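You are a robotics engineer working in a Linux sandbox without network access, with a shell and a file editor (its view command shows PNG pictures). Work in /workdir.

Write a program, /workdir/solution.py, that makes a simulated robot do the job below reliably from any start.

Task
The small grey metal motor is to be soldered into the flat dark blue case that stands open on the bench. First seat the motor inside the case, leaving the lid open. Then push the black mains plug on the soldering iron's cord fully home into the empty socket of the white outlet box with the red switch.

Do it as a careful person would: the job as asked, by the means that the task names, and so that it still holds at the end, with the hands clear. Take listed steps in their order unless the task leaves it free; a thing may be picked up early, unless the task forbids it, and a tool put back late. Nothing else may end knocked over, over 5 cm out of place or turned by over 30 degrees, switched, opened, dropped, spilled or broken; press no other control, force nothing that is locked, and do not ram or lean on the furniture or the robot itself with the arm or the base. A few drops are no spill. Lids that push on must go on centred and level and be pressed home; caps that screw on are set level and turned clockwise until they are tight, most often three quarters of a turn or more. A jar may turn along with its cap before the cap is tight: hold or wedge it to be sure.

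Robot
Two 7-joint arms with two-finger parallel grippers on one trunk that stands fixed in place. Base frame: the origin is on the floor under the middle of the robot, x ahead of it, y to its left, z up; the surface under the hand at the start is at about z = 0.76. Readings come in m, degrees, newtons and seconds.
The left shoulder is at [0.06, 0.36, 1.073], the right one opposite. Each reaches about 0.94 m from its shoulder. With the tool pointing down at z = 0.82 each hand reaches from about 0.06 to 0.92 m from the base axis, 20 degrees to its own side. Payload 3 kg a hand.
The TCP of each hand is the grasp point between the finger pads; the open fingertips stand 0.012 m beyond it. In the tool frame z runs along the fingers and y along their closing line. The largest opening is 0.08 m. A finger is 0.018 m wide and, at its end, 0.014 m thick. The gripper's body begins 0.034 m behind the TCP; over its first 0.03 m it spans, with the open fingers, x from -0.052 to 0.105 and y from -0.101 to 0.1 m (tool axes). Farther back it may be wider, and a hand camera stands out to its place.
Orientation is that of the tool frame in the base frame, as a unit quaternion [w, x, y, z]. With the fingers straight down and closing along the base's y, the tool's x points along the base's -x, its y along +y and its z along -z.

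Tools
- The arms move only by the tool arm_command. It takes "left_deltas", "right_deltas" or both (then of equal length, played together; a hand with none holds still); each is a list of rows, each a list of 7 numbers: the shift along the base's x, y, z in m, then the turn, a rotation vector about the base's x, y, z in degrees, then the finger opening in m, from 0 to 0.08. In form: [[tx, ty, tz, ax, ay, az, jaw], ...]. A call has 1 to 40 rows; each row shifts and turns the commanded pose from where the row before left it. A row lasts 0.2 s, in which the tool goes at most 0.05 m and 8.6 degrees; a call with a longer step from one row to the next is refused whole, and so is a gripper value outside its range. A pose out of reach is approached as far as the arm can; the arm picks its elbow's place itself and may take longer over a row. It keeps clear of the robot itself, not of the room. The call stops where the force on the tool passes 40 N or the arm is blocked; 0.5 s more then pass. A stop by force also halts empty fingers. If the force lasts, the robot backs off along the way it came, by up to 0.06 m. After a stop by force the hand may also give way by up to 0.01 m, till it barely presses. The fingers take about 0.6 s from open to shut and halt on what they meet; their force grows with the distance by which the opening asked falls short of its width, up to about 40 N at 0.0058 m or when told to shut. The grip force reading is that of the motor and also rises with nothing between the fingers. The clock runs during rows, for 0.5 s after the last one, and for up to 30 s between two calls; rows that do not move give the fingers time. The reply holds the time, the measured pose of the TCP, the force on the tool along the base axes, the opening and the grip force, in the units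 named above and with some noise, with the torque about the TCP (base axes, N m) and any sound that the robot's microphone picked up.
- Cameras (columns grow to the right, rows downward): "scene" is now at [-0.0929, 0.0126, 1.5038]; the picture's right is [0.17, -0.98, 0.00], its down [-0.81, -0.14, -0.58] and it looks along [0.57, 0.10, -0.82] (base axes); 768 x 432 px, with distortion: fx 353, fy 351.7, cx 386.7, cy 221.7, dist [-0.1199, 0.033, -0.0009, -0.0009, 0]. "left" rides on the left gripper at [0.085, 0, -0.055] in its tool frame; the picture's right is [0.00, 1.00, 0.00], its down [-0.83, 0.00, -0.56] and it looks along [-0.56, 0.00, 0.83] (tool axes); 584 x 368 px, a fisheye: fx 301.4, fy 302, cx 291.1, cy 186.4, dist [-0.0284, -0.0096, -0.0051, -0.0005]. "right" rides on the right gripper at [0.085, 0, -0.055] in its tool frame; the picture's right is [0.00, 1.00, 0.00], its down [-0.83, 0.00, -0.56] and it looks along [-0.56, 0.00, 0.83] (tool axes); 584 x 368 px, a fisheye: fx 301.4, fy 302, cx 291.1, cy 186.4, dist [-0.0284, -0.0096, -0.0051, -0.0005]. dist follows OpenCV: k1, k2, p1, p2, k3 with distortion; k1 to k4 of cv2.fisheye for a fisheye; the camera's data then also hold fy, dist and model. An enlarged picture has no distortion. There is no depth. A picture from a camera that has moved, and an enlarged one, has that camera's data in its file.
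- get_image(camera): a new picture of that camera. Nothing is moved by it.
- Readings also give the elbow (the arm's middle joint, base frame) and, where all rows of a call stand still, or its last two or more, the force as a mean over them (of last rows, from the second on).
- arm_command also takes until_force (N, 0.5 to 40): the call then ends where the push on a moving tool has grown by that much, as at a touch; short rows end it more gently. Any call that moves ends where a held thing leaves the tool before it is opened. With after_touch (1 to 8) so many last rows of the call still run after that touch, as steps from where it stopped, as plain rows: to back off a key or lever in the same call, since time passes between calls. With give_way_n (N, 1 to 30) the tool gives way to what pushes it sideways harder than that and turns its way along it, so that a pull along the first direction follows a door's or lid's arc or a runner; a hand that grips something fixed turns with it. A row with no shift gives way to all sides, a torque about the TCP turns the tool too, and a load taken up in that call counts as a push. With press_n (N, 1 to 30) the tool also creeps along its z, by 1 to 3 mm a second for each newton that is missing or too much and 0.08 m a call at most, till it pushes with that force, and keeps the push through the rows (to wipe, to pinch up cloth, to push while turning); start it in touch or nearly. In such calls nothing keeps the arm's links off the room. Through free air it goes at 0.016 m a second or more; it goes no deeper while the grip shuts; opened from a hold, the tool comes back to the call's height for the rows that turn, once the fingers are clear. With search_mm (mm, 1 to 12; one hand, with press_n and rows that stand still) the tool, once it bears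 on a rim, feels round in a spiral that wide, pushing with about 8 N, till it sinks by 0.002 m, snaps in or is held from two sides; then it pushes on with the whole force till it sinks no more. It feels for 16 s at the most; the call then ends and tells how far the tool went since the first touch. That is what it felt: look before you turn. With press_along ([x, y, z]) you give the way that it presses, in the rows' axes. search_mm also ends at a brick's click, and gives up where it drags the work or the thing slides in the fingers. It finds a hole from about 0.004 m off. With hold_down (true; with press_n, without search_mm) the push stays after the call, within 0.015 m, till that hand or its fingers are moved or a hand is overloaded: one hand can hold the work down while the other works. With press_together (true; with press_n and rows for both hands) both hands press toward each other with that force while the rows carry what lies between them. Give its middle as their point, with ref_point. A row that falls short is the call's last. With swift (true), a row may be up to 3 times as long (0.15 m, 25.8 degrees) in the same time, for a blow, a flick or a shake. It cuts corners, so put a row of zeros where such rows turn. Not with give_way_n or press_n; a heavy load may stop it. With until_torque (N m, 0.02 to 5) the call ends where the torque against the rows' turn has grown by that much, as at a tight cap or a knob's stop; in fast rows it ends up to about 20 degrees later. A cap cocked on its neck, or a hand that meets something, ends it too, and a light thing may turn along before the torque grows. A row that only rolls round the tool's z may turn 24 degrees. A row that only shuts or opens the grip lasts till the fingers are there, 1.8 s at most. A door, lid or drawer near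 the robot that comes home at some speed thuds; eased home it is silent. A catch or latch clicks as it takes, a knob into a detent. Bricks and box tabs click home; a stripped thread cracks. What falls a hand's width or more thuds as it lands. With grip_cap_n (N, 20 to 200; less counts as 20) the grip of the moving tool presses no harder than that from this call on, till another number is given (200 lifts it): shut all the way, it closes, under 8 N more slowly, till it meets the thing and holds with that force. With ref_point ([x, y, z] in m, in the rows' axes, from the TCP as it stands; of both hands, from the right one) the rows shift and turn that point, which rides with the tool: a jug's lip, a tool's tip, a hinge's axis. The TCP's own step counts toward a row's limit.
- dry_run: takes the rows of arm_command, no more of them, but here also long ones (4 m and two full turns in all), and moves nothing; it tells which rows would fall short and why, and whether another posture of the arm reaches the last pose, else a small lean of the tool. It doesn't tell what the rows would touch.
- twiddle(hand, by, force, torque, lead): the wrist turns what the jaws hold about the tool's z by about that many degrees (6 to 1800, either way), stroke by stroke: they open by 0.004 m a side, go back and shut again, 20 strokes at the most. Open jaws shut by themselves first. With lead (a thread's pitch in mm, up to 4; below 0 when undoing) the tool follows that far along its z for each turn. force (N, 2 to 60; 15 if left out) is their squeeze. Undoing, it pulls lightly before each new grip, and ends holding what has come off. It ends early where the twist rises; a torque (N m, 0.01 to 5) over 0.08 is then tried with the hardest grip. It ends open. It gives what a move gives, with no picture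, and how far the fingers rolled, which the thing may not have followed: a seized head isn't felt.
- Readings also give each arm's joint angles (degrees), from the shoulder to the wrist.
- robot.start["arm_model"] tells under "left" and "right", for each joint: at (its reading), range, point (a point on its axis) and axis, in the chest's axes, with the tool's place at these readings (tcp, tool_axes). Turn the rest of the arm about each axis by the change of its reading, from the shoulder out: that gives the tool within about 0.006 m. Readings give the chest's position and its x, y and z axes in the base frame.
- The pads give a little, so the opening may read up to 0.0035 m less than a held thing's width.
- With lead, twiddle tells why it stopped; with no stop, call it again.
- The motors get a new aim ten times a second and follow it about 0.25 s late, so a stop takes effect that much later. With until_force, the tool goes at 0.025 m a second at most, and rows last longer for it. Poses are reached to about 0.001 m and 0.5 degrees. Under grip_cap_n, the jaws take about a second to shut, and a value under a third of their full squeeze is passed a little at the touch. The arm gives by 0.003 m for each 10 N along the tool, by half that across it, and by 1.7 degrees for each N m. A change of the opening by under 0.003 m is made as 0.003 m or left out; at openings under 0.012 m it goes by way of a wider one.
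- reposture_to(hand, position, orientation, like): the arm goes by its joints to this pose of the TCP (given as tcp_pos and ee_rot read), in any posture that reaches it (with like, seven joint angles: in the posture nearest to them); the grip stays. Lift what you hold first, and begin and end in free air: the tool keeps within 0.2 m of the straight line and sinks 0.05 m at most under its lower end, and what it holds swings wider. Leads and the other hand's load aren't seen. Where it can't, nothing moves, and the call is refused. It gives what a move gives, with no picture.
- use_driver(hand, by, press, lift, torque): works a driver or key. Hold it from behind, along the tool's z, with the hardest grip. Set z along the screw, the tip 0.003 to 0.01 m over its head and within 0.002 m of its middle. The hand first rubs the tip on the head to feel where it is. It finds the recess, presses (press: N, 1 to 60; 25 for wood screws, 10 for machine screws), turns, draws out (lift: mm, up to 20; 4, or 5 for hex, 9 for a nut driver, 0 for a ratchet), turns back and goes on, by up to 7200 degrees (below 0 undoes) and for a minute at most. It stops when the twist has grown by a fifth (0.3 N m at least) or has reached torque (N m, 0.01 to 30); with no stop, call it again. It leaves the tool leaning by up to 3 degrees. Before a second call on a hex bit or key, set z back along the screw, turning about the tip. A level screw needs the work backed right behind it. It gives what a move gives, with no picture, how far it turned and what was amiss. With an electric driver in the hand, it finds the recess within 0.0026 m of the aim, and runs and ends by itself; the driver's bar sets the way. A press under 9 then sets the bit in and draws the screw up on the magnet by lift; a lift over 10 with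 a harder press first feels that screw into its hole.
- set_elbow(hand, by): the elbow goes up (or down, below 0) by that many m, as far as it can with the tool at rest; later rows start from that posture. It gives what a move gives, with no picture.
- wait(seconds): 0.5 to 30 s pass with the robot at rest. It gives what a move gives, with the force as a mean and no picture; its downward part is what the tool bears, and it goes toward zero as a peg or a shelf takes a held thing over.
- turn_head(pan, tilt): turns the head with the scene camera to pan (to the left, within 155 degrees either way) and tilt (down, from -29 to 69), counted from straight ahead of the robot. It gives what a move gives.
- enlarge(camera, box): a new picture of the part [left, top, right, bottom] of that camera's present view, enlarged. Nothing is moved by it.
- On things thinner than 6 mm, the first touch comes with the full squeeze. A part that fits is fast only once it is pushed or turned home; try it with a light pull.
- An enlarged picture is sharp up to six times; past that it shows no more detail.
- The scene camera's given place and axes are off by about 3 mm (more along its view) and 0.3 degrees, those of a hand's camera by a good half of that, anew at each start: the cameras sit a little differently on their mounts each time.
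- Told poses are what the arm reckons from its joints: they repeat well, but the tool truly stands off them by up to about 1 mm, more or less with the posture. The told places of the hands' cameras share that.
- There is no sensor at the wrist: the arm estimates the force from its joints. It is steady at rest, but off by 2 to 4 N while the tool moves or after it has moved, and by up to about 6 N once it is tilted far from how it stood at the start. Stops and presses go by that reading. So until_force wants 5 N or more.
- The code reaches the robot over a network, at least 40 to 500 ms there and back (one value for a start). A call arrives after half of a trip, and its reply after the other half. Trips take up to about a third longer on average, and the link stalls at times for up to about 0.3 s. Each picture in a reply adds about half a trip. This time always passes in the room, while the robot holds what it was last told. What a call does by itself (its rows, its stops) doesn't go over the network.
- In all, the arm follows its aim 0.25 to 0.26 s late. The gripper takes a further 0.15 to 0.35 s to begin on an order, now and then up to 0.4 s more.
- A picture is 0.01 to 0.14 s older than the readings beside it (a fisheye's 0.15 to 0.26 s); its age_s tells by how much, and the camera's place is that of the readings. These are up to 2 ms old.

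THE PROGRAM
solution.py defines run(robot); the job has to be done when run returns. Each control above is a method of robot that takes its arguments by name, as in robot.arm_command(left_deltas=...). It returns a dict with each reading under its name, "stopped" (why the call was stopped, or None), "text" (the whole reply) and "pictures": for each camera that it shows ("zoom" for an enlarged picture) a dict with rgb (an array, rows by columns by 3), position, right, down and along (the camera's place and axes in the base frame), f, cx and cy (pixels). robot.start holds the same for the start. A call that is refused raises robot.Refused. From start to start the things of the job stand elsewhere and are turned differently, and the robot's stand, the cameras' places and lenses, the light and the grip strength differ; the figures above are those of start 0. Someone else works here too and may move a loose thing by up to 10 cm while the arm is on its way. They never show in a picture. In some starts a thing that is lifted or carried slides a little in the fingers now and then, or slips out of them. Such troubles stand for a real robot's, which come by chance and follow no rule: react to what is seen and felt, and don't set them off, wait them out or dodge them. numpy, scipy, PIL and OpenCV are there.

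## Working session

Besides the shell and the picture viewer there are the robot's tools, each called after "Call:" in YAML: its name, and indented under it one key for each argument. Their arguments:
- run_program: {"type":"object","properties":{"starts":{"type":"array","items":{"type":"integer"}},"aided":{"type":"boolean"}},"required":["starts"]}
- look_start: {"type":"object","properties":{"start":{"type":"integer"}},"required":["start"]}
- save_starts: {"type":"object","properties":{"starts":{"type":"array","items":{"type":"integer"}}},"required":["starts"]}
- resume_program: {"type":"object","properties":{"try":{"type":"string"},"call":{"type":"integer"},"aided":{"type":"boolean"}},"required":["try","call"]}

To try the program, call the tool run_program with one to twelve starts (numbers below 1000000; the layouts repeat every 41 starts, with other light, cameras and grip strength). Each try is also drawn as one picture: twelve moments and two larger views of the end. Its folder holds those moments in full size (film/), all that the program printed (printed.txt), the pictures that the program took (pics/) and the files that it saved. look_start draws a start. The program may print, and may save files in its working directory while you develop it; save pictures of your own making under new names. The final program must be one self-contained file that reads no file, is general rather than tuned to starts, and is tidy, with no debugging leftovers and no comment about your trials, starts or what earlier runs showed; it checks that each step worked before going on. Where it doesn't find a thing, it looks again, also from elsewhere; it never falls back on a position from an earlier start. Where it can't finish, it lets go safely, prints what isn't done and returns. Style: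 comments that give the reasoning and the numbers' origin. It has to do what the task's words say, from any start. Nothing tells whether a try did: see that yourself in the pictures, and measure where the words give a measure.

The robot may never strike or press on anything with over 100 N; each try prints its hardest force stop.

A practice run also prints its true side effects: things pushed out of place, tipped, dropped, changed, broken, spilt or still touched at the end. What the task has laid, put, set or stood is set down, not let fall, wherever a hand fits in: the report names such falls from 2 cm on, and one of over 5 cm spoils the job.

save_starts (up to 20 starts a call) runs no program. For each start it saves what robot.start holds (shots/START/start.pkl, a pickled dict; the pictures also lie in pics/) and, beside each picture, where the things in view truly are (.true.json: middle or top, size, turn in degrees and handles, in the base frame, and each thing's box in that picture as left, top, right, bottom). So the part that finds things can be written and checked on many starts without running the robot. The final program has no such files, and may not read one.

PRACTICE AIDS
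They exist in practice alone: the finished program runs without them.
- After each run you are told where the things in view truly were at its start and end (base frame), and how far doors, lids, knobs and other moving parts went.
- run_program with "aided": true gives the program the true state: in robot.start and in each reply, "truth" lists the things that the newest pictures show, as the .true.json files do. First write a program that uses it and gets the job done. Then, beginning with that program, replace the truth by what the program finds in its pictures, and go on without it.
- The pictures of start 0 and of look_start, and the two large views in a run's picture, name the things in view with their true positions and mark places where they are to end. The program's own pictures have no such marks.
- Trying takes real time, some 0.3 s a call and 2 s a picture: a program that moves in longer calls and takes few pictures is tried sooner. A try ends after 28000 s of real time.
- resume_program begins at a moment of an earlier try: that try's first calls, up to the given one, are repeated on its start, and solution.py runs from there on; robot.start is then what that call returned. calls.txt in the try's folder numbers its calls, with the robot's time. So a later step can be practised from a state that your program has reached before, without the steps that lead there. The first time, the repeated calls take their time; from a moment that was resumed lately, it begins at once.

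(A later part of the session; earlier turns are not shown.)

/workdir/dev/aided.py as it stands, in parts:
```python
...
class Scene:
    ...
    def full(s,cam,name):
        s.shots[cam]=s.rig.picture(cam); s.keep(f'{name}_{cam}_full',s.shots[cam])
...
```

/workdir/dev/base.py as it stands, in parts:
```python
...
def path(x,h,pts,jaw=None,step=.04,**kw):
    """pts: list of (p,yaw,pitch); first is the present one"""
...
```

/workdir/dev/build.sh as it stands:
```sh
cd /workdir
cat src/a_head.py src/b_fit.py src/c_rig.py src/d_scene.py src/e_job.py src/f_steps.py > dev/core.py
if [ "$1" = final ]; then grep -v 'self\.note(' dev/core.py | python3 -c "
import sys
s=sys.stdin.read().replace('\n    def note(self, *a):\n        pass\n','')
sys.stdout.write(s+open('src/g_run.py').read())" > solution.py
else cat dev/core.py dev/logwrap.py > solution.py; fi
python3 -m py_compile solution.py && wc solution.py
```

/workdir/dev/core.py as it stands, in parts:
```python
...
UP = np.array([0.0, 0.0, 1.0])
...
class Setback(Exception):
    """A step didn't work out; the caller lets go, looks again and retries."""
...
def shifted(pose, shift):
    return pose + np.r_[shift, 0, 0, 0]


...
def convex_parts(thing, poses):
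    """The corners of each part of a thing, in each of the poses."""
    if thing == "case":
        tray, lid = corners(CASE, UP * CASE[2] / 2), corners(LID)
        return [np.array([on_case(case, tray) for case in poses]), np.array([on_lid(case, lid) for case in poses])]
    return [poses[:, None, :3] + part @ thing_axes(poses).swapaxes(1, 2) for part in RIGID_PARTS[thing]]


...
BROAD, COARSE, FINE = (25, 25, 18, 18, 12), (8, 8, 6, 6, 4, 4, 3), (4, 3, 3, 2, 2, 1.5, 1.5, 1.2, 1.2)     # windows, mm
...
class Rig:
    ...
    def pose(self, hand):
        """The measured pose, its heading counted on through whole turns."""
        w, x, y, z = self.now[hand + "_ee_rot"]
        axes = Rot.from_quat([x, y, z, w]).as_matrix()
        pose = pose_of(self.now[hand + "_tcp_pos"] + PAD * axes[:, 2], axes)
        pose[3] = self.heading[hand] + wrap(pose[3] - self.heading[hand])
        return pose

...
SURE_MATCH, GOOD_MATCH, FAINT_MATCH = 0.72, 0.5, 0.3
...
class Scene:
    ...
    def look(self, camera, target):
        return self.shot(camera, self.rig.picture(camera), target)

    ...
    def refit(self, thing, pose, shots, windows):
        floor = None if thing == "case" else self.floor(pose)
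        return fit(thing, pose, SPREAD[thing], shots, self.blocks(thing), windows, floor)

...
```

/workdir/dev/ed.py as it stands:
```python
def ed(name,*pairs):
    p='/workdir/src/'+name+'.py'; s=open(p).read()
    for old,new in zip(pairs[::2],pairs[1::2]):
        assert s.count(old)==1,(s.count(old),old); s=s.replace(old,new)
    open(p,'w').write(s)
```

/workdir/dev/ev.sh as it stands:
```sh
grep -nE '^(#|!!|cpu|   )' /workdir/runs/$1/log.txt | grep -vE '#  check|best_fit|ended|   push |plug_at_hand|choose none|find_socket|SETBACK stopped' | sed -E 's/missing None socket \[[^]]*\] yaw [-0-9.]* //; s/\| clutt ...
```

```bash
cd /workdir && cat dev/ed.py && python3 - <<'EOF'
import sys; sys.path.insert(0,'/workdir/dev')
from ed import ed
ed('d_scene',
'''        self.doubted = []       # places where one of them seemed to be, to no avail
''','''        self.doubted = []       # places where one of them seemed to be, to no avail
        self.case_doubted = np.full(2, np.inf)
''',
'''    def confirm(self, hand, *things):
        """Raise a setback if the hand's camera shows that a thing has been moved."""
        shot = self.look(hand, self.rig.pose(hand)[:3] - UP * 0.03)
        for thing in things:
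            known = getattr(self, thing)
            found = self.refit(thing, known, [shot], COARSE)
            shift = np.concatenate(convex_parts(thing, np.array([known, found.pose])), 1)
            shift = np.linalg.norm(shift[1] - shift[0], axis=1).mean()
            if found.seen > (0.15 if thing == "case" else 0.04) and (found.match < FAINT_MATCH or shift > 0.008):
                raise Setback(f"the {thing} isn't where it was")
''','''    def moved(self, thing, shot):
        """Whether a shot that has enough of the thing's place in view shows it gone
        or shifted. The case is often seen only in part, and then fits more loosely."""
        known = getattr(self, thing)
        found = self.refit(thing, known, [shot], COARSE)
        before, after = np.concatenate(convex_parts(thing, np.array([known, found.pose])), 1)
        shift = np.linalg.norm(after - before, axis=1).mean()
        if thing == "case":
            return found.seen > 0.15 and (found.match < FAINT_MATCH or (found.match > SURE_MATCH and shift > 0.012))
        return found.seen > 0.04 and (found.match < FAINT_MATCH or shift > 0.008)

    def confirm(self, hand, thing=None):
        """Raise a setback if the hand's camera shows the thing or the case moved. A case
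        that seemed moved before, but was found in the same place, isn't doubted again."""
        shot = self.look(hand, self.rig.pose(hand)[:3] - UP * 0.03)
        if thing and self.moved(thing, shot):
            raise Setback(f"the {thing} isn't where it was")
        if np.linalg.norm(self.case[:2] - self.case_doubted) > 0.005 and self.moved("case", shot):
            self.case_doubted = self.case[:2]
            raise Setback("the case isn't where it was")
''',
'''# How far off a first guess may be, and how much of a thing's outline must
# show. True fits match by 0.65 to 0.95, others by under 0.5; only the motor
# in the case is fainter, as it mirrors the blue.
''','''# How far off a first guess may be, and how much of a thing's outline must show.
# A thing matches by 0.6 to 0.95; something else by about 0.5 at most, or 0.65 if
# only one camera sees it. The motor in the case is fainter, as it mirrors the blue.
''')
ed('f_steps',
'''        self.seen.confirm(hand, thing, "case")
        self.failed_grasps.append(plan.grasp)       # until it is known to hold
''','''        self.failed_grasps.append(plan.grasp)       # until it is known to hold
        self.seen.confirm(hand, thing)
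''',
'''            self.seen.confirm(hand, "case")
        # Aimed''','''            self.seen.confirm(hand)
        # Aimed''',
'''        self.seen.confirm(hand, "case")
        self.failed''','''        self.seen.confirm(hand)
        self.failed''',
'''for _ in range(20):''','''for _ in range(32):''',
'''tries[steps[0]] >= 8''','''tries[steps[0]] >= 14''')
EOF
bash dev/build.sh && cp dev/core.py dev/cores/022.py
```

```text
def ed(name,*pairs):
    p='/workdir/src/'+name+'.py'; s=open(p).read()
    for old,new in zip(pairs[::2],pairs[1::2]):
        assert s.count(old)==1,(s.count(old),old); s=s.replace(old,new)
    open(p,'w').write(s)
 1689 10623 88736 solution.py
```

Call:
run_program:
  starts: [19,20,21,22,23,24,25,26,27,28,29]
  aided: true

```text
start 19: the program ran to its end; ended at 187 s after 131 calls; force stops 0; side effects: none; picture: runs/022_start19/film.png
truly, at the start (base frame, m): small motor middle [0.446, -0.125, 0.77], turned -29.0 degrees; flat bit case middle [0.551, -0.096, 0.768], turned -116.0 degrees; soldering iron plug middle [0.692, -0.075, 0.781], turned 44.0 degrees; socket middle [0.885, -0.01, 0.79], turned -90.0 degrees; white solvent dish middle [0.59, -0.34, 0.777], turned -90.0 degrees; soldering iron cord middle [0.605, 0.193, 0.764]; bit case lid middle [0.57, -0.057, 0.816], turned to 95.0 degrees (shut 0.0, open 95.0); small screwdriver middle [0.733, 0.242, 0.767], turned -18.0 degrees; blue bottle cap middle [0.75, -0.345, 0.871], turned -90.0 degrees; large screwdriver middle [0.71, 0.285, 0.771], turned -15.0 degrees; nipper handle middle [0.715, 0.29, 0.778], turned to 29.8 degrees (shut 0.0, open 30.0); steel parts dish middle [0.67, -0.23, 0.77], turned -90.0 degrees; alcohol bottle middle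 [0.75, -0.345, 0.818], turned -90.0 degrees; wire nippers middle [0.708, 0.337, 0.767], turned 5.0 degrees; red test probe middle [0.77, 0.318, 0.77], turned -137.0 degrees; old toothbrush middle [0.793, 0.304, 0.767], turned -37.0 degrees
truly, at the end (base frame, m): small motor middle [0.548, -0.094, 0.775], turned 64.0 degrees; flat bit case middle [0.551, -0.096, 0.768], turned -116.0 degrees; soldering iron plug middle [0.885, -0.01, 0.804], turned -90.0 degrees; socket middle [0.885, -0.01, 0.79], turned -90.0 degrees; blue bottle cap middle [0.75, -0.345, 0.871], turned -90.0 degrees; soldering iron cord middle [0.646, 0.197, 0.769]; bit case lid middle [0.57, -0.058, 0.816], turned to 93.4 degrees (shut 0.0, open 95.0); steel parts dish middle [0.67, -0.23, 0.77], turned -90.0 degrees; large screwdriver middle [0.71, 0.285, 0.771], turned -15.0 degrees; white solvent dish middle [0.59, -0.34, 0.777], turned -90.0 degrees; nipper handle middle [0.715, 0.29, 0.778], turned to 29.8 degrees (shut 0.0, open 30.0); alcohol bottle middle [0.75, -0.345, 0.818], turned -90.0 degrees; small screwdriver middle [0.733, 0.242, 0.767], turned -18.0 degrees; wire nippers middle [0.708, 0.337, 0.767], turned 5.0 degrees; spliced stiff wire middle [0.772, -0.244, 0.763], turned -82.0 degrees; red test probe middle [0.77, 0.318, 0.77], turned -138.0 degrees
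truly, parts that move: bit case lid turns from 0 (shut) to 95 (open) degrees: 95 at the start, 93.4 to 95 on the way, 93.4 at the end; nipper handle turns from 0 (shut) to 30 (open) degrees: 29.8 at the start, 29.8 to 29.8 on the way, 29.8 at the end; iron temperature wheel turns from -125 (shut) to 125 (open) degrees: 25 at the start, 25 to 25 on the way, 25 at the end; bench outlet switch turns from -12 (shut) to 12 (open) degrees: -12 at the start, -12 to -12 on the way, -12 at the end; parts box lid turns from 0 (shut) to 110 (open) degrees: 91 at the start, 91 to 91 on the way, 91 at the end; stand solder reel turns from -720 (shut) to 720 (open) degrees: 0 at the start, 0 to 0 on the way, 0 at the end
pushed 0.804 True; Done.

start 20: the program ran to its end; ended at 229 s after 127 calls; force stops 0; side effects: none; picture: runs/022_start20/film.png
truly, at the start (base frame, m): small motor middle [0.292, 0.102, 0.77], turned -143.0 degrees; flat bit case middle [0.554, 0.136, 0.768], turned 84.0 degrees; soldering iron plug middle [0.73, 0.04, 0.781], turned 59.0 degrees; socket middle [0.885, 0.04, 0.79], turned -90.0 degrees; bit case lid middle [0.549, 0.092, 0.816], turned to 95.0 degrees (shut 0.0, open 95.0); steel parts dish middle [0.67, -0.18, 0.77], turned -90.0 degrees; white solvent dish middle [0.59, -0.29, 0.777], turned -90.0 degrees; soldering iron cord middle [0.61, 0.28, 0.765]; large screwdriver middle [0.71, 0.335, 0.771], turned -15.0 degrees; blue bottle cap middle [0.75, -0.295, 0.871], turned -90.0 degrees; nipper handle middle [0.715, 0.34, 0.778], turned to 29.8 degrees (shut 0.0, open 30.0); small screwdriver middle [0.733, 0.292, 0.767], turned -18.0 degrees; alcohol bottle middle [0.75, -0.295, 0.818], turned -90.0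 degrees; spliced stiff wire middle [0.772, -0.194, 0.763], turned -82.0 degrees; wire nippers middle [0.708, 0.387, 0.767], turned 5.0 degrees
truly, at the end (base frame, m): small motor middle [0.549, 0.144, 0.775], turned 84.0 degrees; flat bit case middle [0.554, 0.136, 0.768], turned 84.0 degrees; soldering iron plug middle [0.885, 0.04, 0.804], turned -90.0 degrees; socket middle [0.885, 0.04, 0.79], turned -90.0 degrees; blue bottle cap middle [0.75, -0.295, 0.871], turned -90.0 degrees; soldering iron cord middle [0.625, 0.28, 0.767]; bit case lid middle [0.549, 0.092, 0.816], turned to 95.0 degrees (shut 0.0, open 95.0); steel parts dish middle [0.67, -0.18, 0.77], turned -90.0 degrees; large screwdriver middle [0.71, 0.335, 0.771], turned -15.0 degrees; white solvent dish middle [0.59, -0.29, 0.777], turned -90.0 degrees; nipper handle middle [0.715, 0.34, 0.778], turned to 29.8 degrees (shut 0.0, open 30.0); alcohol bottle middle [0.75, -0.295, 0.818], turned -90.0 degrees; small screwdriver middle [0.733, 0.292, 0.767], turned -18.0 degrees; spliced stiff wire middle [0.772, -0.194, 0.763], turned -82.0 degrees; wire nippers middle [0.708, 0.387, 0.767], turned 5.0 degrees; red test probe middle [0.77, 0.368, 0.77], turned -137.0 degrees
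truly, parts that move: bit case lid turns from 0 (shut) to 95 (open) degrees: 95 at the start, 95 to 95 on the way, 95 at the end; nipper handle turns from 0 (shut) to 30 (open) degrees: 29.8 at the start, 29.8 to 29.8 on the way, 29.8 at the end; tweezer leaf turns from 0 (shut) to 3 (open) degrees: 3.2 at the start, 3.2 to 3.2 on the way, 3.2 at the end; bench outlet switch turns from -12 (shut) to 12 (open) degrees: -12 at the start, -12 to -12 on the way, -12 at the end; stand solder reel turns from -720 (shut) to 720 (open) degrees: 0 at the start, 0 to 0 on the way, 0 at the end; salvage drawer slides from 0 (shut) to 105 (open) mm: 0 at the start, 0 to 0 on the way, 0 at the end; cells drawer slides from 0 (shut) to 105 (open) mm: 0 at the start, 0 to 0 on the way, 0 at the end; resistors drawer slides from 0 (shut) to 105 (open) mm: 0 at the start, 0 to 0 on the way, 0 at the end
pushed 0.804 True; Done.

start 21: the simulator could not run this start; take another

start 22: the program ran to its end; ended at 300 s after 164 calls; force stops 0; side effects: none; picture: runs/022_start22/film.png
truly, at the start (base frame, m): small motor middle [0.352, 0.213, 0.77], turned 78.0 degrees; flat bit case middle [0.687, -0.114, 0.768], turned -124.0 degrees; soldering iron plug middle [0.58, -0.076, 0.781], turned 68.0 degrees; socket middle [0.885, -0.06, 0.79], turned -90.0 degrees; large screwdriver middle [0.71, 0.235, 0.771], turned -15.0 degrees; nipper handle middle [0.715, 0.24, 0.778], turned to 29.8 degrees (shut 0.0, open 30.0); soldering iron cord middle [0.59, 0.18, 0.765]; wire nippers middle [0.708, 0.287, 0.767], turned 5.0 degrees; small screwdriver middle [0.733, 0.192, 0.767], turned -18.0 degrees; red test probe middle [0.77, 0.269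, 0.77], turned -137.0 degrees; black test probe middle [0.759, 0.339, 0.766], turned 10.0 degrees; red meter plug middle [0.78, 0.392, 0.793], turned -87.0 degrees; black meter plug middle [0.78, 0.41, 0.793], turned -87.0 degrees; old toothbrush middle [0.793, 0.254, 0.767], turned -37.0 degrees; black meter lead middle [0.673, 0.431, 0.763]; tweezer leaf middle [0.702, 0.43, 0.769], turned to 3.2 degrees (shut 0.0, open 3.0)
truly, at the end (base frame, m): small motor middle [0.692, -0.117, 0.775], turned 30.0 degrees; flat bit case middle [0.687, -0.114, 0.768], turned -124.0 degrees; soldering iron plug middle [0.885, -0.06, 0.804], turned -90.0 degrees; socket middle [0.885, -0.06, 0.79], turned -90.0 degrees; blue bottle cap middle [0.75, -0.395, 0.871], turned -90.0 degrees; soldering iron cord middle [0.624, 0.164, 0.768]; steel parts dish middle [0.67, -0.28, 0.77], turned -90.0 degrees; large screwdriver middle [0.71, 0.235, 0.771], turned -15.0 degrees; white solvent dish middle [0.59, -0.39, 0.777], turned -90.0 degrees; nipper handle middle [0.715, 0.24, 0.778], turned to 29.8 degrees (shut 0.0, open 30.0); alcohol bottle middle [0.75, -0.395, 0.818], turned -90.0 degrees; small screwdriver middle [0.733, 0.192, 0.767], turned -18.0 degrees; bit case lid middle [0.712, -0.078, 0.816], turned to 95.0 degrees (shut 0.0, open 95.0); wire nippers middle [0.708, 0.287, 0.767], turned 5.0 degrees; spliced stiff wire middle [0.772, -0.294, 0.763], turned -82.0 degrees; red test probe middle [0.77, 0.269, 0.77], turned -137.0 degrees
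truly, parts that move: nipper handle turns from 0 (shut) to 30 (open) degrees: 29.8 at the start, 29.8 to 29.8 on the way, 29.8 at the end; tweezer leaf turns from 0 (shut) to 3 (open) degrees: 3.2 at the start, 3.2 to 3.2 on the way, 3.2 at the end; bit case lid turns from 0 (shut) to 95 (open) degrees: 95 at the start, 95 to 95 on the way, 95 at the end; iron temperature wheel turns from -125 (shut) to 125 (open) degrees: 25 at the start, 25 to 25 on the way, 25 at the end; bench outlet switch turns from -12 (shut) to 12 (open) degrees: -12 at the start, -12 to -12 on the way, -12 at the end; stand solder reel turns from -720 (shut) to 720 (open) degrees: 0 at the start, 0 to 0 on the way, 0 at the end; parts box lid turns from 0 (shut) to 110 (open) degrees: 91 at the start, 91 to 91 on the way, 91 at the end
Setback: the case isn't where it was
pushed 0.804 True; Done.

start 23: the program ran to its end; ended at 191 s after 122 calls; force stops 0; side effects: none; picture: runs/022_start23/film.png
truly, at the start (base frame, m): small motor middle [0.658, 0.058, 0.77], turned -28.0 degrees; flat bit case middle [0.799, 0.051, 0.768], turned 66.0 degrees; soldering iron plug middle [0.672, 0.144, 0.781], turned -66.0 degrees; socket middle [0.935, 0.09, 0.79], turned -90.0 degrees; blue bottle cap middle [0.8, -0.245, 0.871], turned -90.0 degrees; large screwdriver middle [0.76, 0.385, 0.771], turned -15.0 degrees; soldering iron cord middle [0.628, 0.331, 0.765]; white solvent dish middle [0.64, -0.24, 0.777], turned -90.0 degrees; alcohol bottle middle [0.8, -0.245, 0.818], turned -90.0 degrees; steel parts dish middle [0.72, -0.13, 0.77], turned -90.0 degrees; nipper handle middle [0.766, 0.39, 0.778], turned to 29.8 degrees (shut 0.0, open 30.0); wire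 nippers middle [0.758, 0.437, 0.767], turned 5.0 degrees; small screwdriver middle [0.783, 0.342, 0.767], turned -18.0 degrees; bit case lid middle [0.781, 0.011, 0.816], turned to 95.0 degrees (shut 0.0, open 95.0); spliced stiff wire middle [0.822, -0.144, 0.763], turned -82.0 degrees; red test probe middle [0.82, 0.418, 0.77], turned -137.0 degrees
truly, at the end (base frame, m): small motor middle [0.795, 0.049, 0.775], turned -87.0 degrees; flat bit case middle [0.799, 0.051, 0.768], turned 66.0 degrees; soldering iron plug middle [0.935, 0.09, 0.804], turned -90.0 degrees; socket middle [0.935, 0.09, 0.79], turned -90.0 degrees; blue bottle cap middle [0.8, -0.245, 0.871], turned -90.0 degrees; soldering iron cord middle [0.682, 0.323, 0.767]; steel parts dish middle [0.72, -0.13, 0.77], turned -90.0 degrees; large screwdriver middle [0.76, 0.385, 0.771], turned -15.0 degrees; bit case lid middle [0.781, 0.011, 0.816], turned to 95.0 degrees (shut 0.0, open 95.0); white solvent dish middle [0.64, -0.24, 0.777], turned -90.0 degrees; nipper handle middle [0.766, 0.39, 0.778], turned to 29.8 degrees (shut 0.0, open 30.0); alcohol bottle middle [0.8, -0.245, 0.818], turned -90.0 degrees; small screwdriver middle [0.783, 0.342, 0.767], turned -18.0 degrees; spliced stiff wire middle [0.822, -0.144, 0.763], turned -82.0 degrees; wire nippers middle [0.758, 0.437, 0.767], turned 5.0 degrees; red test probe middle [0.82, 0.418, 0.77], turned -137.0 degrees
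truly, parts that move: nipper handle turns from 0 (shut) to 30 (open) degrees: 29.8 at the start, 29.8 to 29.8 on the way, 29.8 at the end; bit case lid turns from 0 (shut) to 95 (open) degrees: 95 at the start, 95 to 95 on the way, 95 at the end; tweezer leaf turns from 0 (shut) to 3 (open) degrees: 3.2 at the start, 3.2 to 3.2 on the way, 3.2 at the end; iron temperature wheel turns from -125 (shut) to 125 (open) degrees: 25 at the start, 25 to 25 on the way, 25 at the end; bench outlet switch turns from -12 (shut) to 12 (open) degrees: -12 at the start, -12 to -12 on the way, -12 at the end; stand solder reel turns from -720 (shut) to 720 (open) degrees: 0 at the start, 0 to 0 on the way, 0 at the end; salvage drawer slides from 0 (shut) to 105 (open) mm: 0 at the start, 0 to 0 on the way, 0 at the end; sleeves drawer slides from 0 (shut) to 105 (open) mm: 0 at the start, 0 to 0 on the way, 0 at the end
pushed 0.804 True; Done.

start 24: the program ran to its end; ended at 235 s after 157 calls; force stops 0; side effects: none; picture: runs/022_start24/film.png
truly, at the start (base frame, m): small motor middle [0.326, 0.134, 0.77], turned 131.0 degrees; flat bit case middle [0.662, 0.207, 0.768], turned -31.0 degrees; soldering iron plug middle [0.682, 0.103, 0.781], turned 94.0 degrees; socket middle [0.935, 0.09, 0.79], turned -90.0 degrees; bit case lid middle [0.624, 0.229, 0.816], turned to 95.0 degrees (shut 0.0, open 95.0); large screwdriver middle [0.76, 0.385, 0.771], turned -15.0 degrees; soldering iron cord middle [0.688, 0.378, 0.769]; nipper handle middle [0.766, 0.39, 0.778], turned to 29.8 degrees (shut 0.0, open 30.0); small screwdriver middle [0.783, 0.342, 0.767], turned -18.0 degrees; wire nippers middle [0.758, 0.437, 0.767], turned 5.0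 degrees; white solvent dish middle [0.64, -0.24, 0.777], turned -90.0 degrees; red test probe middle [0.82, 0.418, 0.77], turned -138.0 degrees; steel parts dish middle [0.72, -0.13, 0.77], turned -90.0 degrees; black test probe middle [0.809, 0.489, 0.766], turned 10.0 degrees; old toothbrush middle [0.843, 0.404, 0.767], turned -37.0 degrees; black meter lead middle [0.723, 0.581, 0.763]
truly, at the end (base frame, m): small motor middle [0.668, 0.205, 0.775], turned 150.0 degrees; flat bit case middle [0.662, 0.207, 0.768], turned -31.0 degrees; soldering iron plug middle [0.935, 0.09, 0.804], turned -90.0 degrees; socket middle [0.935, 0.09, 0.79], turned -90.0 degrees; bit case lid middle [0.624, 0.229, 0.816], turned to 95.0 degrees (shut 0.0, open 95.0); blue bottle cap middle [0.8, -0.245, 0.871], turned -90.0 degrees; soldering iron cord middle [0.739, 0.312, 0.773]; steel parts dish middle [0.72, -0.13, 0.77], turned -90.0 degrees; large screwdriver middle [0.76, 0.385, 0.771], turned -15.0 degrees; white solvent dish middle [0.64, -0.24, 0.777], turned -90.0 degrees; nipper handle middle [0.766, 0.39, 0.778], turned to 29.8 degrees (shut 0.0, open 30.0); alcohol bottle middle [0.8, -0.245, 0.818], turned -90.0 degrees; small screwdriver middle [0.783, 0.342, 0.767], turned -18.0 degrees; wire nippers middle [0.758, 0.437, 0.767], turned 5.0 degrees; spliced stiff wire middle [0.822, -0.144, 0.763], turned -82.0 degrees; red test probe middle [0.82, 0.419, 0.77], turned -138.0 degrees
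truly, parts that move: bit case lid turns from 0 (shut) to 95 (open) degrees: 95 at the start, 95 to 95 on the way, 95 at the end; nipper handle turns from 0 (shut) to 30 (open) degrees: 29.8 at the start, 29.8 to 29.8 on the way, 29.8 at the end; tweezer leaf turns from 0 (shut) to 3 (open) degrees: 3.2 at the start, 3.2 to 3.2 on the way, 3.2 at the end; iron temperature wheel turns from -125 (shut) to 125 (open) degrees: 25 at the start, 25 to 25 on the way, 25 at the end; bench outlet switch turns from -12 (shut) to 12 (open) degrees: -12 at the start, -12 to -12 on the way, -12 at the end; cells drawer slides from 0 (shut) to 105 (open) mm: 0 at the start, 0 to 0 on the way, 0 at the end; capacitors drawer slides from 0 (shut) to 105 (open) mm: 0 at the start, 0 to 0 on the way, 0 at the end; sleeves drawer slides from 0 (shut) to 105 (open) mm: 0 at the start, 0 to 0 on the way, 0 at the end
Setback: the motor isn't where it was
pushed 0.804 True; Done.

start 25: the program ran to its end; ended at 275 s after 178 calls; force stops 0; side effects: none; picture: runs/022_start25/film.png
truly, at the start (base frame, m): small motor middle [0.305, 0.156, 0.77], turned 113.0 degrees; flat bit case middle [0.587, 0.177, 0.768], turned -118.0 degrees; soldering iron plug middle [0.666, -0.043, 0.781], turned 45.0 degrees; socket middle [0.885, 0.04, 0.79], turned -90.0 degrees; blue bottle cap middle [0.75, -0.295, 0.871], turned -90.0 degrees; steel parts dish middle [0.67, -0.18, 0.77], turned -90.0 degrees; alcohol bottle middle [0.75, -0.295, 0.818], turned -90.0 degrees; white solvent dish middle [0.59, -0.29, 0.777], turned -90.0 degrees; spliced stiff wire middle [0.772, -0.194, 0.763], turned -82.0 degrees; large screwdriver middle [0.71, 0.335, 0.771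], turned -15.0 degrees; bit case lid middle [0.608, 0.216, 0.816], turned to 95.0 degrees (shut 0.0, open 95.0); test lamp middle [0.84, -0.145, 0.784], turned -85.0 degrees; wire nippers middle [0.708, 0.387, 0.767], turned 5.0 degrees; nipper handle middle [0.716, 0.34, 0.778], turned to 29.8 degrees (shut 0.0, open 30.0); soldering iron cord middle [0.656, 0.261, 0.769]; black meter lead middle [0.673, 0.531, 0.763]
truly, at the end (base frame, m): small motor middle [0.589, 0.178, 0.775], turned 62.0 degrees; flat bit case middle [0.587, 0.177, 0.768], turned -118.0 degrees; soldering iron plug middle [0.885, 0.04, 0.804], turned -90.0 degrees; socket middle [0.885, 0.04, 0.79], turned -90.0 degrees; bit case lid middle [0.608, 0.216, 0.816], turned to 95.0 degrees (shut 0.0, open 95.0); blue bottle cap middle [0.75, -0.295, 0.871], turned -90.0 degrees; soldering iron cord middle [0.683, 0.269, 0.773]; steel parts dish middle [0.67, -0.18, 0.77], turned -90.0 degrees; large screwdriver middle [0.71, 0.335, 0.771], turned -15.0 degrees; white solvent dish middle [0.59, -0.29, 0.777], turned -90.0 degrees; nipper handle middle [0.716, 0.34, 0.778], turned to 29.8 degrees (shut 0.0, open 30.0); alcohol bottle middle [0.75, -0.295, 0.818], turned -90.0 degrees; small screwdriver middle [0.733, 0.292, 0.767], turned -18.0 degrees; wire nippers middle [0.708, 0.387, 0.767], turned 5.0 degrees; spliced stiff wire middle [0.772, -0.194, 0.763], turned -82.0 degrees; red test probe middle [0.77, 0.369, 0.77], turned -138.0 degrees
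truly, parts that move: bit case lid turns from 0 (shut) to 95 (open) degrees: 95 at the start, 95 to 95 on the way, 95 at the end; nipper handle turns from 0 (shut) to 30 (open) degrees: 29.8 at the start, 29.8 to 29.8 on the way, 29.8 at the end; iron temperature wheel turns from -125 (shut) to 125 (open) degrees: 25 at the start, 25 to 25 on the way, 25 at the end; tweezer leaf turns from 0 (shut) to 3 (open) degrees: 3.2 at the start, 3.2 to 3.2 on the way, 3.2 at the end; bench outlet switch turns from -12 (shut) to 12 (open) degrees: -12 at the start, -12 to -12 on the way, -12 at the end; stand solder reel turns from -720 (shut) to 720 (open) degrees: 0 at the start, 0 to 0 on the way, 0 at the end; salvage drawer slides from 0 (shut) to 105 (open) mm: 0 at the start, 0 to 0 on the way, 0 at the end; cells drawer slides from 0 (shut) to 105 (open) mm: 0 at the start, 0 to 0 on the way, 0 at the end
Setback: the motor isn't where it was
pushed 0.804 True; Done.

start 26: the program ran to its end; ended at 209 s after 112 calls; force stops 0; side effects: none; picture: runs/022_start26/film.png
truly, at the start (base frame, m): small motor middle [0.314, -0.013, 0.77], turned -84.0 degrees; flat bit case middle [0.6, -0.029, 0.768], turned 16.0 degrees; soldering iron plug middle [0.577, 0.163, 0.781], turned -119.0 degrees; socket middle [0.885, 0.04, 0.79], turned -90.0 degrees; blue bottle cap middle [0.75, -0.295, 0.871], turned -90.0 degrees; soldering iron cord middle [0.568, 0.303, 0.765]; large screwdriver middle [0.71, 0.335, 0.771], turned -15.0 degrees; nipper handle middle [0.715, 0.34, 0.778], turned to 29.8 degrees (shut 0.0, open 30.0); small screwdriver middle [0.733, 0.292, 0.767], turned -18.0 degrees; wire nippers middle [0.708, 0.387, 0.767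], turned 5.0 degrees; bit case lid middle [0.558, -0.041, 0.816], turned to 95.0 degrees (shut 0.0, open 95.0); alcohol bottle middle [0.75, -0.295, 0.818], turned -90.0 degrees; white solvent dish middle [0.59, -0.29, 0.777], turned -90.0 degrees; steel parts dish middle [0.67, -0.18, 0.77], turned -90.0 degrees; red test probe middle [0.77, 0.368, 0.77], turned -137.0 degrees; old toothbrush middle [0.793, 0.354, 0.767], turned -37.0 degrees
truly, at the end (base frame, m): small motor middle [0.599, -0.031, 0.775], turned -164.0 degrees; flat bit case middle [0.6, -0.029, 0.768], turned 16.0 degrees; soldering iron plug middle [0.885, 0.04, 0.804], turned -90.0 degrees; socket middle [0.885, 0.04, 0.79], turned -90.0 degrees; blue bottle cap middle [0.75, -0.295, 0.871], turned -90.0 degrees; bit case lid middle [0.558, -0.041, 0.816], turned to 95.0 degrees (shut 0.0, open 95.0); soldering iron cord middle [0.617, 0.276, 0.768]; steel parts dish middle [0.67, -0.18, 0.77], turned -90.0 degrees; large screwdriver middle [0.71, 0.335, 0.771], turned -15.0 degrees; white solvent dish middle [0.59, -0.29, 0.777], turned -90.0 degrees; nipper handle middle [0.715, 0.34, 0.778], turned to 29.8 degrees (shut 0.0, open 30.0); alcohol bottle middle [0.75, -0.295, 0.818], turned -90.0 degrees; small screwdriver middle [0.733, 0.292, 0.767], turned -18.0 degrees; wire nippers middle [0.708, 0.387, 0.767], turned 5.0 degrees; spliced stiff wire middle [0.772, -0.194, 0.763], turned -82.0 degrees; red test probe middle [0.77, 0.368, 0.77], turned -137.0 degrees
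truly, parts that move: nipper handle turns from 0 (shut) to 30 (open) degrees: 29.8 at the start, 29.8 to 29.8 on the way, 29.8 at the end; bit case lid turns from 0 (shut) to 95 (open) degrees: 95 at the start, 95 to 95 on the way, 95 at the end; iron temperature wheel turns from -125 (shut) to 125 (open) degrees: 25 at the start, 25 to 25 on the way, 25 at the end; bench outlet switch turns from -12 (shut) to 12 (open) degrees: -12 at the start, -12 to -12 on the way, -12 at the end; stand solder reel turns from -720 (shut) to 720 (open) degrees: 0 at the start, 0 to 0 on the way, 0 at the end; salvage drawer slides from 0 (shut) to 105 (open) mm: 0 at the start, 0 to 0 on the way, 0 at the end; cells drawer slides from 0 (shut) to 105 (open) mm: 0 at the start, 0 to 0 on the way, 0 at the end; resistors drawer slides from 0 (shut) to 105 (open) mm: 0 at the start, 0 to 0 on the way, 0 at the end
pushed 0.804 True; Done.

start 27: the simulator could not run this start; take another

start 28: the program ran to its end; ended at 562 s after 276 calls; force stops 0; side effects: none; picture: runs/022_start28/film.png
truly, at the start (base frame, m): small motor middle [0.363, 0.173, 0.77], turned 79.0 degrees; flat bit case middle [0.542, -0.175, 0.768], turned -159.0 degrees; soldering iron plug middle [0.619, 0.047, 0.781], turned -164.0 degrees; socket middle [0.885, -0.06, 0.79], turned -90.0 degrees; white solvent dish middle [0.59, -0.39, 0.777], turned -90.0 degrees; bit case lid middle [0.583, -0.16, 0.816], turned to 95.0 degrees (shut 0.0, open 95.0); blue bottle cap middle [0.75, -0.395, 0.871], turned -90.0 degrees; steel parts dish middle [0.67, -0.28, 0.77], turned -90.0 degrees; alcohol bottle middle [0.75, -0.395, 0.818], turned -90.0 degrees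; soldering iron cord middle [0.583, 0.201, 0.764]; large screwdriver middle [0.71, 0.235, 0.771], turned -15.0 degrees; spliced stiff wire middle [0.772, -0.294, 0.763], turned -82.0 degrees; nipper handle middle [0.715, 0.24, 0.778], turned to 29.8 degrees (shut 0.0, open 30.0); small screwdriver middle [0.733, 0.192, 0.767], turned -18.0 degrees; wire nippers middle [0.708, 0.287, 0.767], turned 5.0 degrees; test lamp middle [0.84, -0.245, 0.784], turned -85.0 degrees
truly, at the end (base frame, m): small motor middle [0.545, -0.182, 0.775], turned 20.0 degrees; flat bit case middle [0.542, -0.175, 0.768], turned -160.0 degrees; soldering iron plug middle [0.885, -0.06, 0.804], turned -90.0 degrees; socket middle [0.885, -0.06, 0.79], turned -90.0 degrees; blue bottle cap middle [0.75, -0.395, 0.871], turned -90.0 degrees; bit case lid middle [0.583, -0.16, 0.816], turned to 95.0 degrees (shut 0.0, open 95.0); soldering iron cord middle [0.639, 0.183, 0.766]; steel parts dish middle [0.67, -0.28, 0.77], turned -90.0 degrees; large screwdriver middle [0.71, 0.235, 0.771], turned -15.0 degrees; white solvent dish middle [0.59, -0.39, 0.777], turned -90.0 degrees; nipper handle middle [0.715, 0.24, 0.778], turned to 29.8 degrees (shut 0.0, open 30.0); alcohol bottle middle [0.75, -0.395, 0.818], turned -90.0 degrees; small screwdriver middle [0.733, 0.192, 0.767], turned -18.0 degrees; wire nippers middle [0.708, 0.287, 0.767], turned 5.0 degrees; spliced stiff wire middle [0.772, -0.294, 0.763], turned -82.0 degrees; red test probe middle [0.77, 0.269, 0.77], turned -137.0 degrees
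truly, parts that move: bit case lid turns from 0 (shut) to 95 (open) degrees: 95 at the start, 95 to 95 on the way, 95 at the end; nipper handle turns from 0 (shut) to 30 (open) degrees: 29.8 at the start, 29.8 to 29.8 on the way, 29.8 at the end; bench outlet switch turns from -12 (shut) to 12 (open) degrees: -12 at the start, -12 to -12 on the way, -12 at the end; tweezer leaf turns from 0 (shut) to 3 (open) degrees: 3.2 at the start, 3.2 to 3.2 on the way, 3.2 at the end; stand solder reel turns from -720 (shut) to 720 (open) degrees: 0 at the start, 0 to 0 on the way, 0 at the end; parts box lid turns from 0 (shut) to 110 (open) degrees: 91 at the start, 91 to 91 on the way, 91 at the end
Setback: stopped in row 11 (left hand): the held thing left the tool; the commanded pose is now the measured one
Setback: stopped in row 5 (left hand): the held thing left the tool; the commanded pose is now the measured one
Setback: stopped in row 5 (left hand): the held thing left the tool; the commanded pose is now the measured one
Setback: stopped in row 5 (right hand): the held thing left the tool; the commanded pose is now the measured one
Setback: stopped in row 6 (right hand): the held thing left the tool; the commanded pose is now the measured one
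pushed 0.804 True; Done.

start 29: the program ran to its end; ended at 238 s after 140 calls; force stops 0; side effects: none; picture: runs/022_start29/film.png
truly, at the start (base frame, m): small motor middle [0.319, 0.249, 0.77], turned -69.0 degrees; flat bit case middle [0.617, -0.06, 0.768], turned 79.0 degrees; soldering iron plug middle [0.742, -0.042, 0.781], turned 112.0 degrees; socket middle [0.885, 0.04, 0.79], turned -90.0 degrees; bit case lid middle [0.608, -0.103, 0.816], turned to 95.0 degrees (shut 0.0, open 95.0); blue bottle cap middle [0.75, -0.295, 0.871], turned -90.0 degrees; white solvent dish middle [0.59, -0.29, 0.777], turned -90.0 degrees; steel parts dish middle [0.67, -0.18, 0.77], turned -90.0 degrees; alcohol bottle middle [0.75, -0.295, 0.818], turned -90.0 degrees; soldering iron cord middle [0.619, 0.264, 0.764]; large screwdriver middle [0.71, 0.335, 0.771], turned -15.0 degrees; spliced stiff wire middle [0.772, -0.194, 0.763], turned -82.0 degrees; nipper handle middle [0.715, 0.34, 0.778], turned to 29.8 degrees (shut 0.0, open 30.0); small screwdriver middle [0.733, 0.292, 0.767], turned -18.0 degrees; wire nippers middle [0.708, 0.387, 0.767], turned 5.0 degrees; test lamp middle [0.84, -0.145, 0.784], turned -85.0 degrees
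truly, at the end (base frame, m): small motor middle [0.613, -0.05, 0.775], turned 53.0 degrees; flat bit case middle [0.617, -0.06, 0.768], turned 79.0 degrees; soldering iron plug middle [0.885, 0.04, 0.804], turned -90.0 degrees; socket middle [0.885, 0.04, 0.79], turned -90.0 degrees; bit case lid middle [0.608, -0.103, 0.816], turned to 95.0 degrees (shut 0.0, open 95.0); blue bottle cap middle [0.75, -0.295, 0.871], turned -90.0 degrees; soldering iron cord middle [0.646, 0.258, 0.768]; steel parts dish middle [0.67, -0.18, 0.77], turned -90.0 degrees; large screwdriver middle [0.71, 0.335, 0.771], turned -15.0 degrees; white solvent dish middle [0.59, -0.29, 0.777], turned -90.0 degrees; nipper handle middle [0.715, 0.34, 0.778], turned to 29.8 degrees (shut 0.0, open 30.0); alcohol bottle middle [0.75, -0.295, 0.818], turned -90.0 degrees; small screwdriver middle [0.733, 0.292, 0.767], turned -18.0 degrees; wire nippers middle [0.708, 0.387, 0.767], turned 5.0 degrees; spliced stiff wire middle [0.772, -0.194, 0.763], turned -82.0 degrees; red test probe middle [0.77, 0.368, 0.77], turned -137.0 degrees
truly, parts that move: bit case lid turns from 0 (shut) to 95 (open) degrees: 95 at the start, 95 to 95 on the way, 95 at the end; nipper handle turns from 0 (shut) to 30 (open) degrees: 29.8 at the start, 29.8 to 29.8 on the way, 29.8 at the end; tweezer leaf turns from 0 (shut) to 3 (open) degrees: 3.2 at the start, 3.2 to 3.2 on the way, 3.2 at the end; bench outlet switch turns from -12 (shut) to 12 (open) degrees: -12 at the start, -12 to -12 on the way, -12 at the end; cells drawer slides from 0 (shut) to 105 (open) mm: 0 at the start, 0 to 0 on the way, 0 at the end; stand solder reel turns from -720 (shut) to 720 (open) degrees: 0 at the start, 0 to 0 on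 the way, 0 at the end; salvage drawer slides from 0 (shut) to 105 (open) mm: 0 at the start, 0 to 0 on the way, 0 at the end; resistors drawer slides from 0 (shut) to 105 (open) mm: 0 at the start, 0 to 0 on the way, 0 at the end
pushed 0.804 True; Done.
```

```bash
cd /workdir && grep -nE '#  check case|SETBACK' runs/022_start22/log.txt | cut -c1-200; bash dev/ev.sh 022_start28 | cut -c1-170; grep -h 'cpu' runs/022_*/log.txt | tr '\n' ' '
```

```text
21:#  check case match 0.85 seen 0.174 shift 21.6 known-err [0.9, 0.2] yaw -0.4 lid 95.1/95.0
22:# confirm ['left', 'motor'] SETBACK the case isn't where it was
23:# seat_motor [] SETBACK the case isn't where it was
9:# survey | M [-0.4, -1.2, 0.3] yaw -0.5 tilt -0/0 | P [-0.4, -0.1, 0.1] yaw 0.6 tilt -1,-3/3 
13:# choose left 1.31 0.04 [259. -20.] [175. -20.] aside None 0.7s
17:# choose left 1.19 0.04 [258. -20.] [175. -20.] aside None 0.7s
26:!! 39 ['stopped in row 11 (left hand): the held thing left the tool
35:# survey | M [-0.4, -0.7, -0.8] yaw -0.0 tilt -1/157 | P [-0.4, -0.2, 0.0] yaw 0.5 tilt -2,-3/3 
39:# choose left 1.57 0.04 [224. -20.] [200. -20.] aside None 1.4s
43:# choose left 1.40 0.04 [224. -20.] [200. -20.] aside None 0.7s
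51:!! 70 ['stopped in row 5 (left hand): the held thing left the tool
61:# survey | M [-0.5, -1.1, -1.0] yaw -0.1 tilt -0/160 | P [-0.3, -0.2, 0.1] yaw 0.4 tilt -2,-3/3 
66:# choose left 0.68 0.04 [ 41. -20.] [200. -20.] aside None 0.4s
71:# choose left 0.56 0.04 [ 41. -20.] [200. -20.] aside None 0.3s
80:!! 103 ['heard: thud', 'stopped in row 5 (left hand): the held thing left the tool
89:# survey | M [-5.9, -5.7, -0.6] yaw 179.6 tilt -1/10 | P [-0.4, -0.5, 0.0] yaw 0.5 tilt -2,-3/3 
93:# choose left 1.36 0.04 [222. -20.] [200. -20.] aside None 1.2s
97:# choose left 1.28 0.04 [222. -20.] [200. -20.] aside None 0.5s
120:# survey | M [0.1, -1.3, -1.2] yaw 0.1 tilt -1/22 | P [-0.4, -0.4, 0.2] yaw 0.5 tilt -2,-3/3 
124:# choose right 0.43 0.05 [-74.  25.] [ 0. 28.] aside None 0.9s
128:# choose right 0.31 0.05 [-73.  24.] [ 0. 28.] aside None 0.7s
136:!! 172 ['stopped in row 5 (right hand): the held thing left the tool
146:# survey | M [0.2, -1.5, -1.3] yaw -0.1 tilt -0/22 | P [0.1, 0.5, -0.5] yaw 1.2 tilt 10,-47/48 
150:# choose right 0.43 0.05 [-69. -19.] [ 0. 28.] aside None 0.7s
154:# choose right 0.31 0.05 [-69. -19.] [ 0. 28.] aside None 0.6s
162:!! 204 ['stopped in row 6 (right hand): the held thing left the tool
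173:# survey | M [0.2, -1.4, -1.3] yaw 0.2 tilt -1/22 | P [-0.4, -0.1, -0.4] yaw 0.6 tilt 11,-47/48 
177:# choose right 0.43 0.05 [-66. -19.] [ 0. 28.] aside None 0.7s
181:# choose right 0.31 0.05 [-67. -19.] [ 0. 28.] aside None 0.5s
194:# held_plug tips [-5.8, -0.5, 32.0] pitch 28.9
199:   enter 0.0 0.00
212:   pushed 1.0
221:# survey | M [0.5, -3.0, -0.2] yaw 0.5 tilt -2/22 | P [0.8, -0.1, -1.4] yaw 0.3 tilt 0,0/0 
223:cpu 109
cpu 64 cpu 69 cpu 73 cpu 71 cpu 79 cpu 81 cpu 70 cpu 109 cpu 69 
```

```bash
cd /workdir && grep -c 'survey missing' runs/0{19,20,21,22}_*/log.txt | awk -F: '{s+=$2} END{print s}'; grep -E 'survey missing (motor|plug|case)' runs/0{19,20,21,22}_*/log.txt | cut -c1-160; python3 dev/stats.py 021 022
```

```text
140
case true            n 73 match [0.63 0.69 0.76 0.84 0.85] 2nd [1.34 1.81 2.05] [(0.63, 'start25', (0.587, 0.178, 242.023)), (0.68, 'start17', (0.741, -0.156, 167.297)), (0.69, 'start17', (0.741, -0.156, 167.294))]
check case still     n 63 match [0.38 0.57 0.62 0.85 0.98] 2nd [ 1.   3.1 21.6] [(0.38, 'start15'), (0.45, 'start15'), (0.55, 'start0')]
check motor MOVED    n  4 match [0.07 0.07 0.1  0.17 0.19] 2nd [2.8 4.5 7.1] [(0.08, 'start16'), (0.12, 'start24'), (0.19, 'start25')]
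check motor still    n 54 match [0.67 0.85 0.94 0.99 1.  ] 2nd [0.5 2.  5.7] [(0.67, 'start21'), (0.75, 'start21'), (0.8, 'start16')]
check plug still     n 58 match [0.68 0.77 0.94 0.98 0.99] 2nd [1.2 2.4 6.8] [(0.68, 'start0'), (0.73, 'start15'), (0.73, 'start15')]
motor FALSE          n  8 match [0.04 0.07 0.32 0.56 0.57] 2nd [0.2  0.22 0.31] [(0.53, 'start24', (0.899, 0.356, 0.771)), (0.55, 'start29', (0.845, 0.307, 0.771)), (0.57, 'start21', (0.852, 0.308, 0.771))]
motor in case        n 43 match [0.47 0.62 0.73 0.85 0.89] 2nd [0.17 0.23 0.31] [(0.47, 'start25', (0.586, 0.175, 0.774)), (0.48, 'start25', (0.586, 0.174, 0.774)), (0.6, 'start26', (0.603, -0.027, 0.775))]
motor true           n 59 match [0.74 0.8  0.89 0.95 0.95] 2nd [0.13 0.31 0.42] [(0.74, 'start19', (0.443, -0.123, 0.77)), (0.76, 'start21', (0.677, 0.07, 0.77)), (0.76, 'start21', (0.677, 0.069, 0.772))]
plug FALSE           n 26 match [0.35 0.38 0.45 0.6  0.65] 2nd [0.21 0.31 0.55] [(0.6, 'start14', (0.704, 0.389, 0.778)), (0.6, 'start15', (0.927, 0.204, 0.787)), (0.65, 'start14', (0.704, 0.385, 0.778))]
plug true            n103 match [0.51 0.67 0.81 0.95 0.96] 2nd [0.31 0.51 0.75] [(0.51, 'start15', (0.412, -0.235, 0.777)), (0.53, 'start15', (0.457, -0.11, 0.777)), (0.56, 'start15', (0.458, -0.11, 0.776))]
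```

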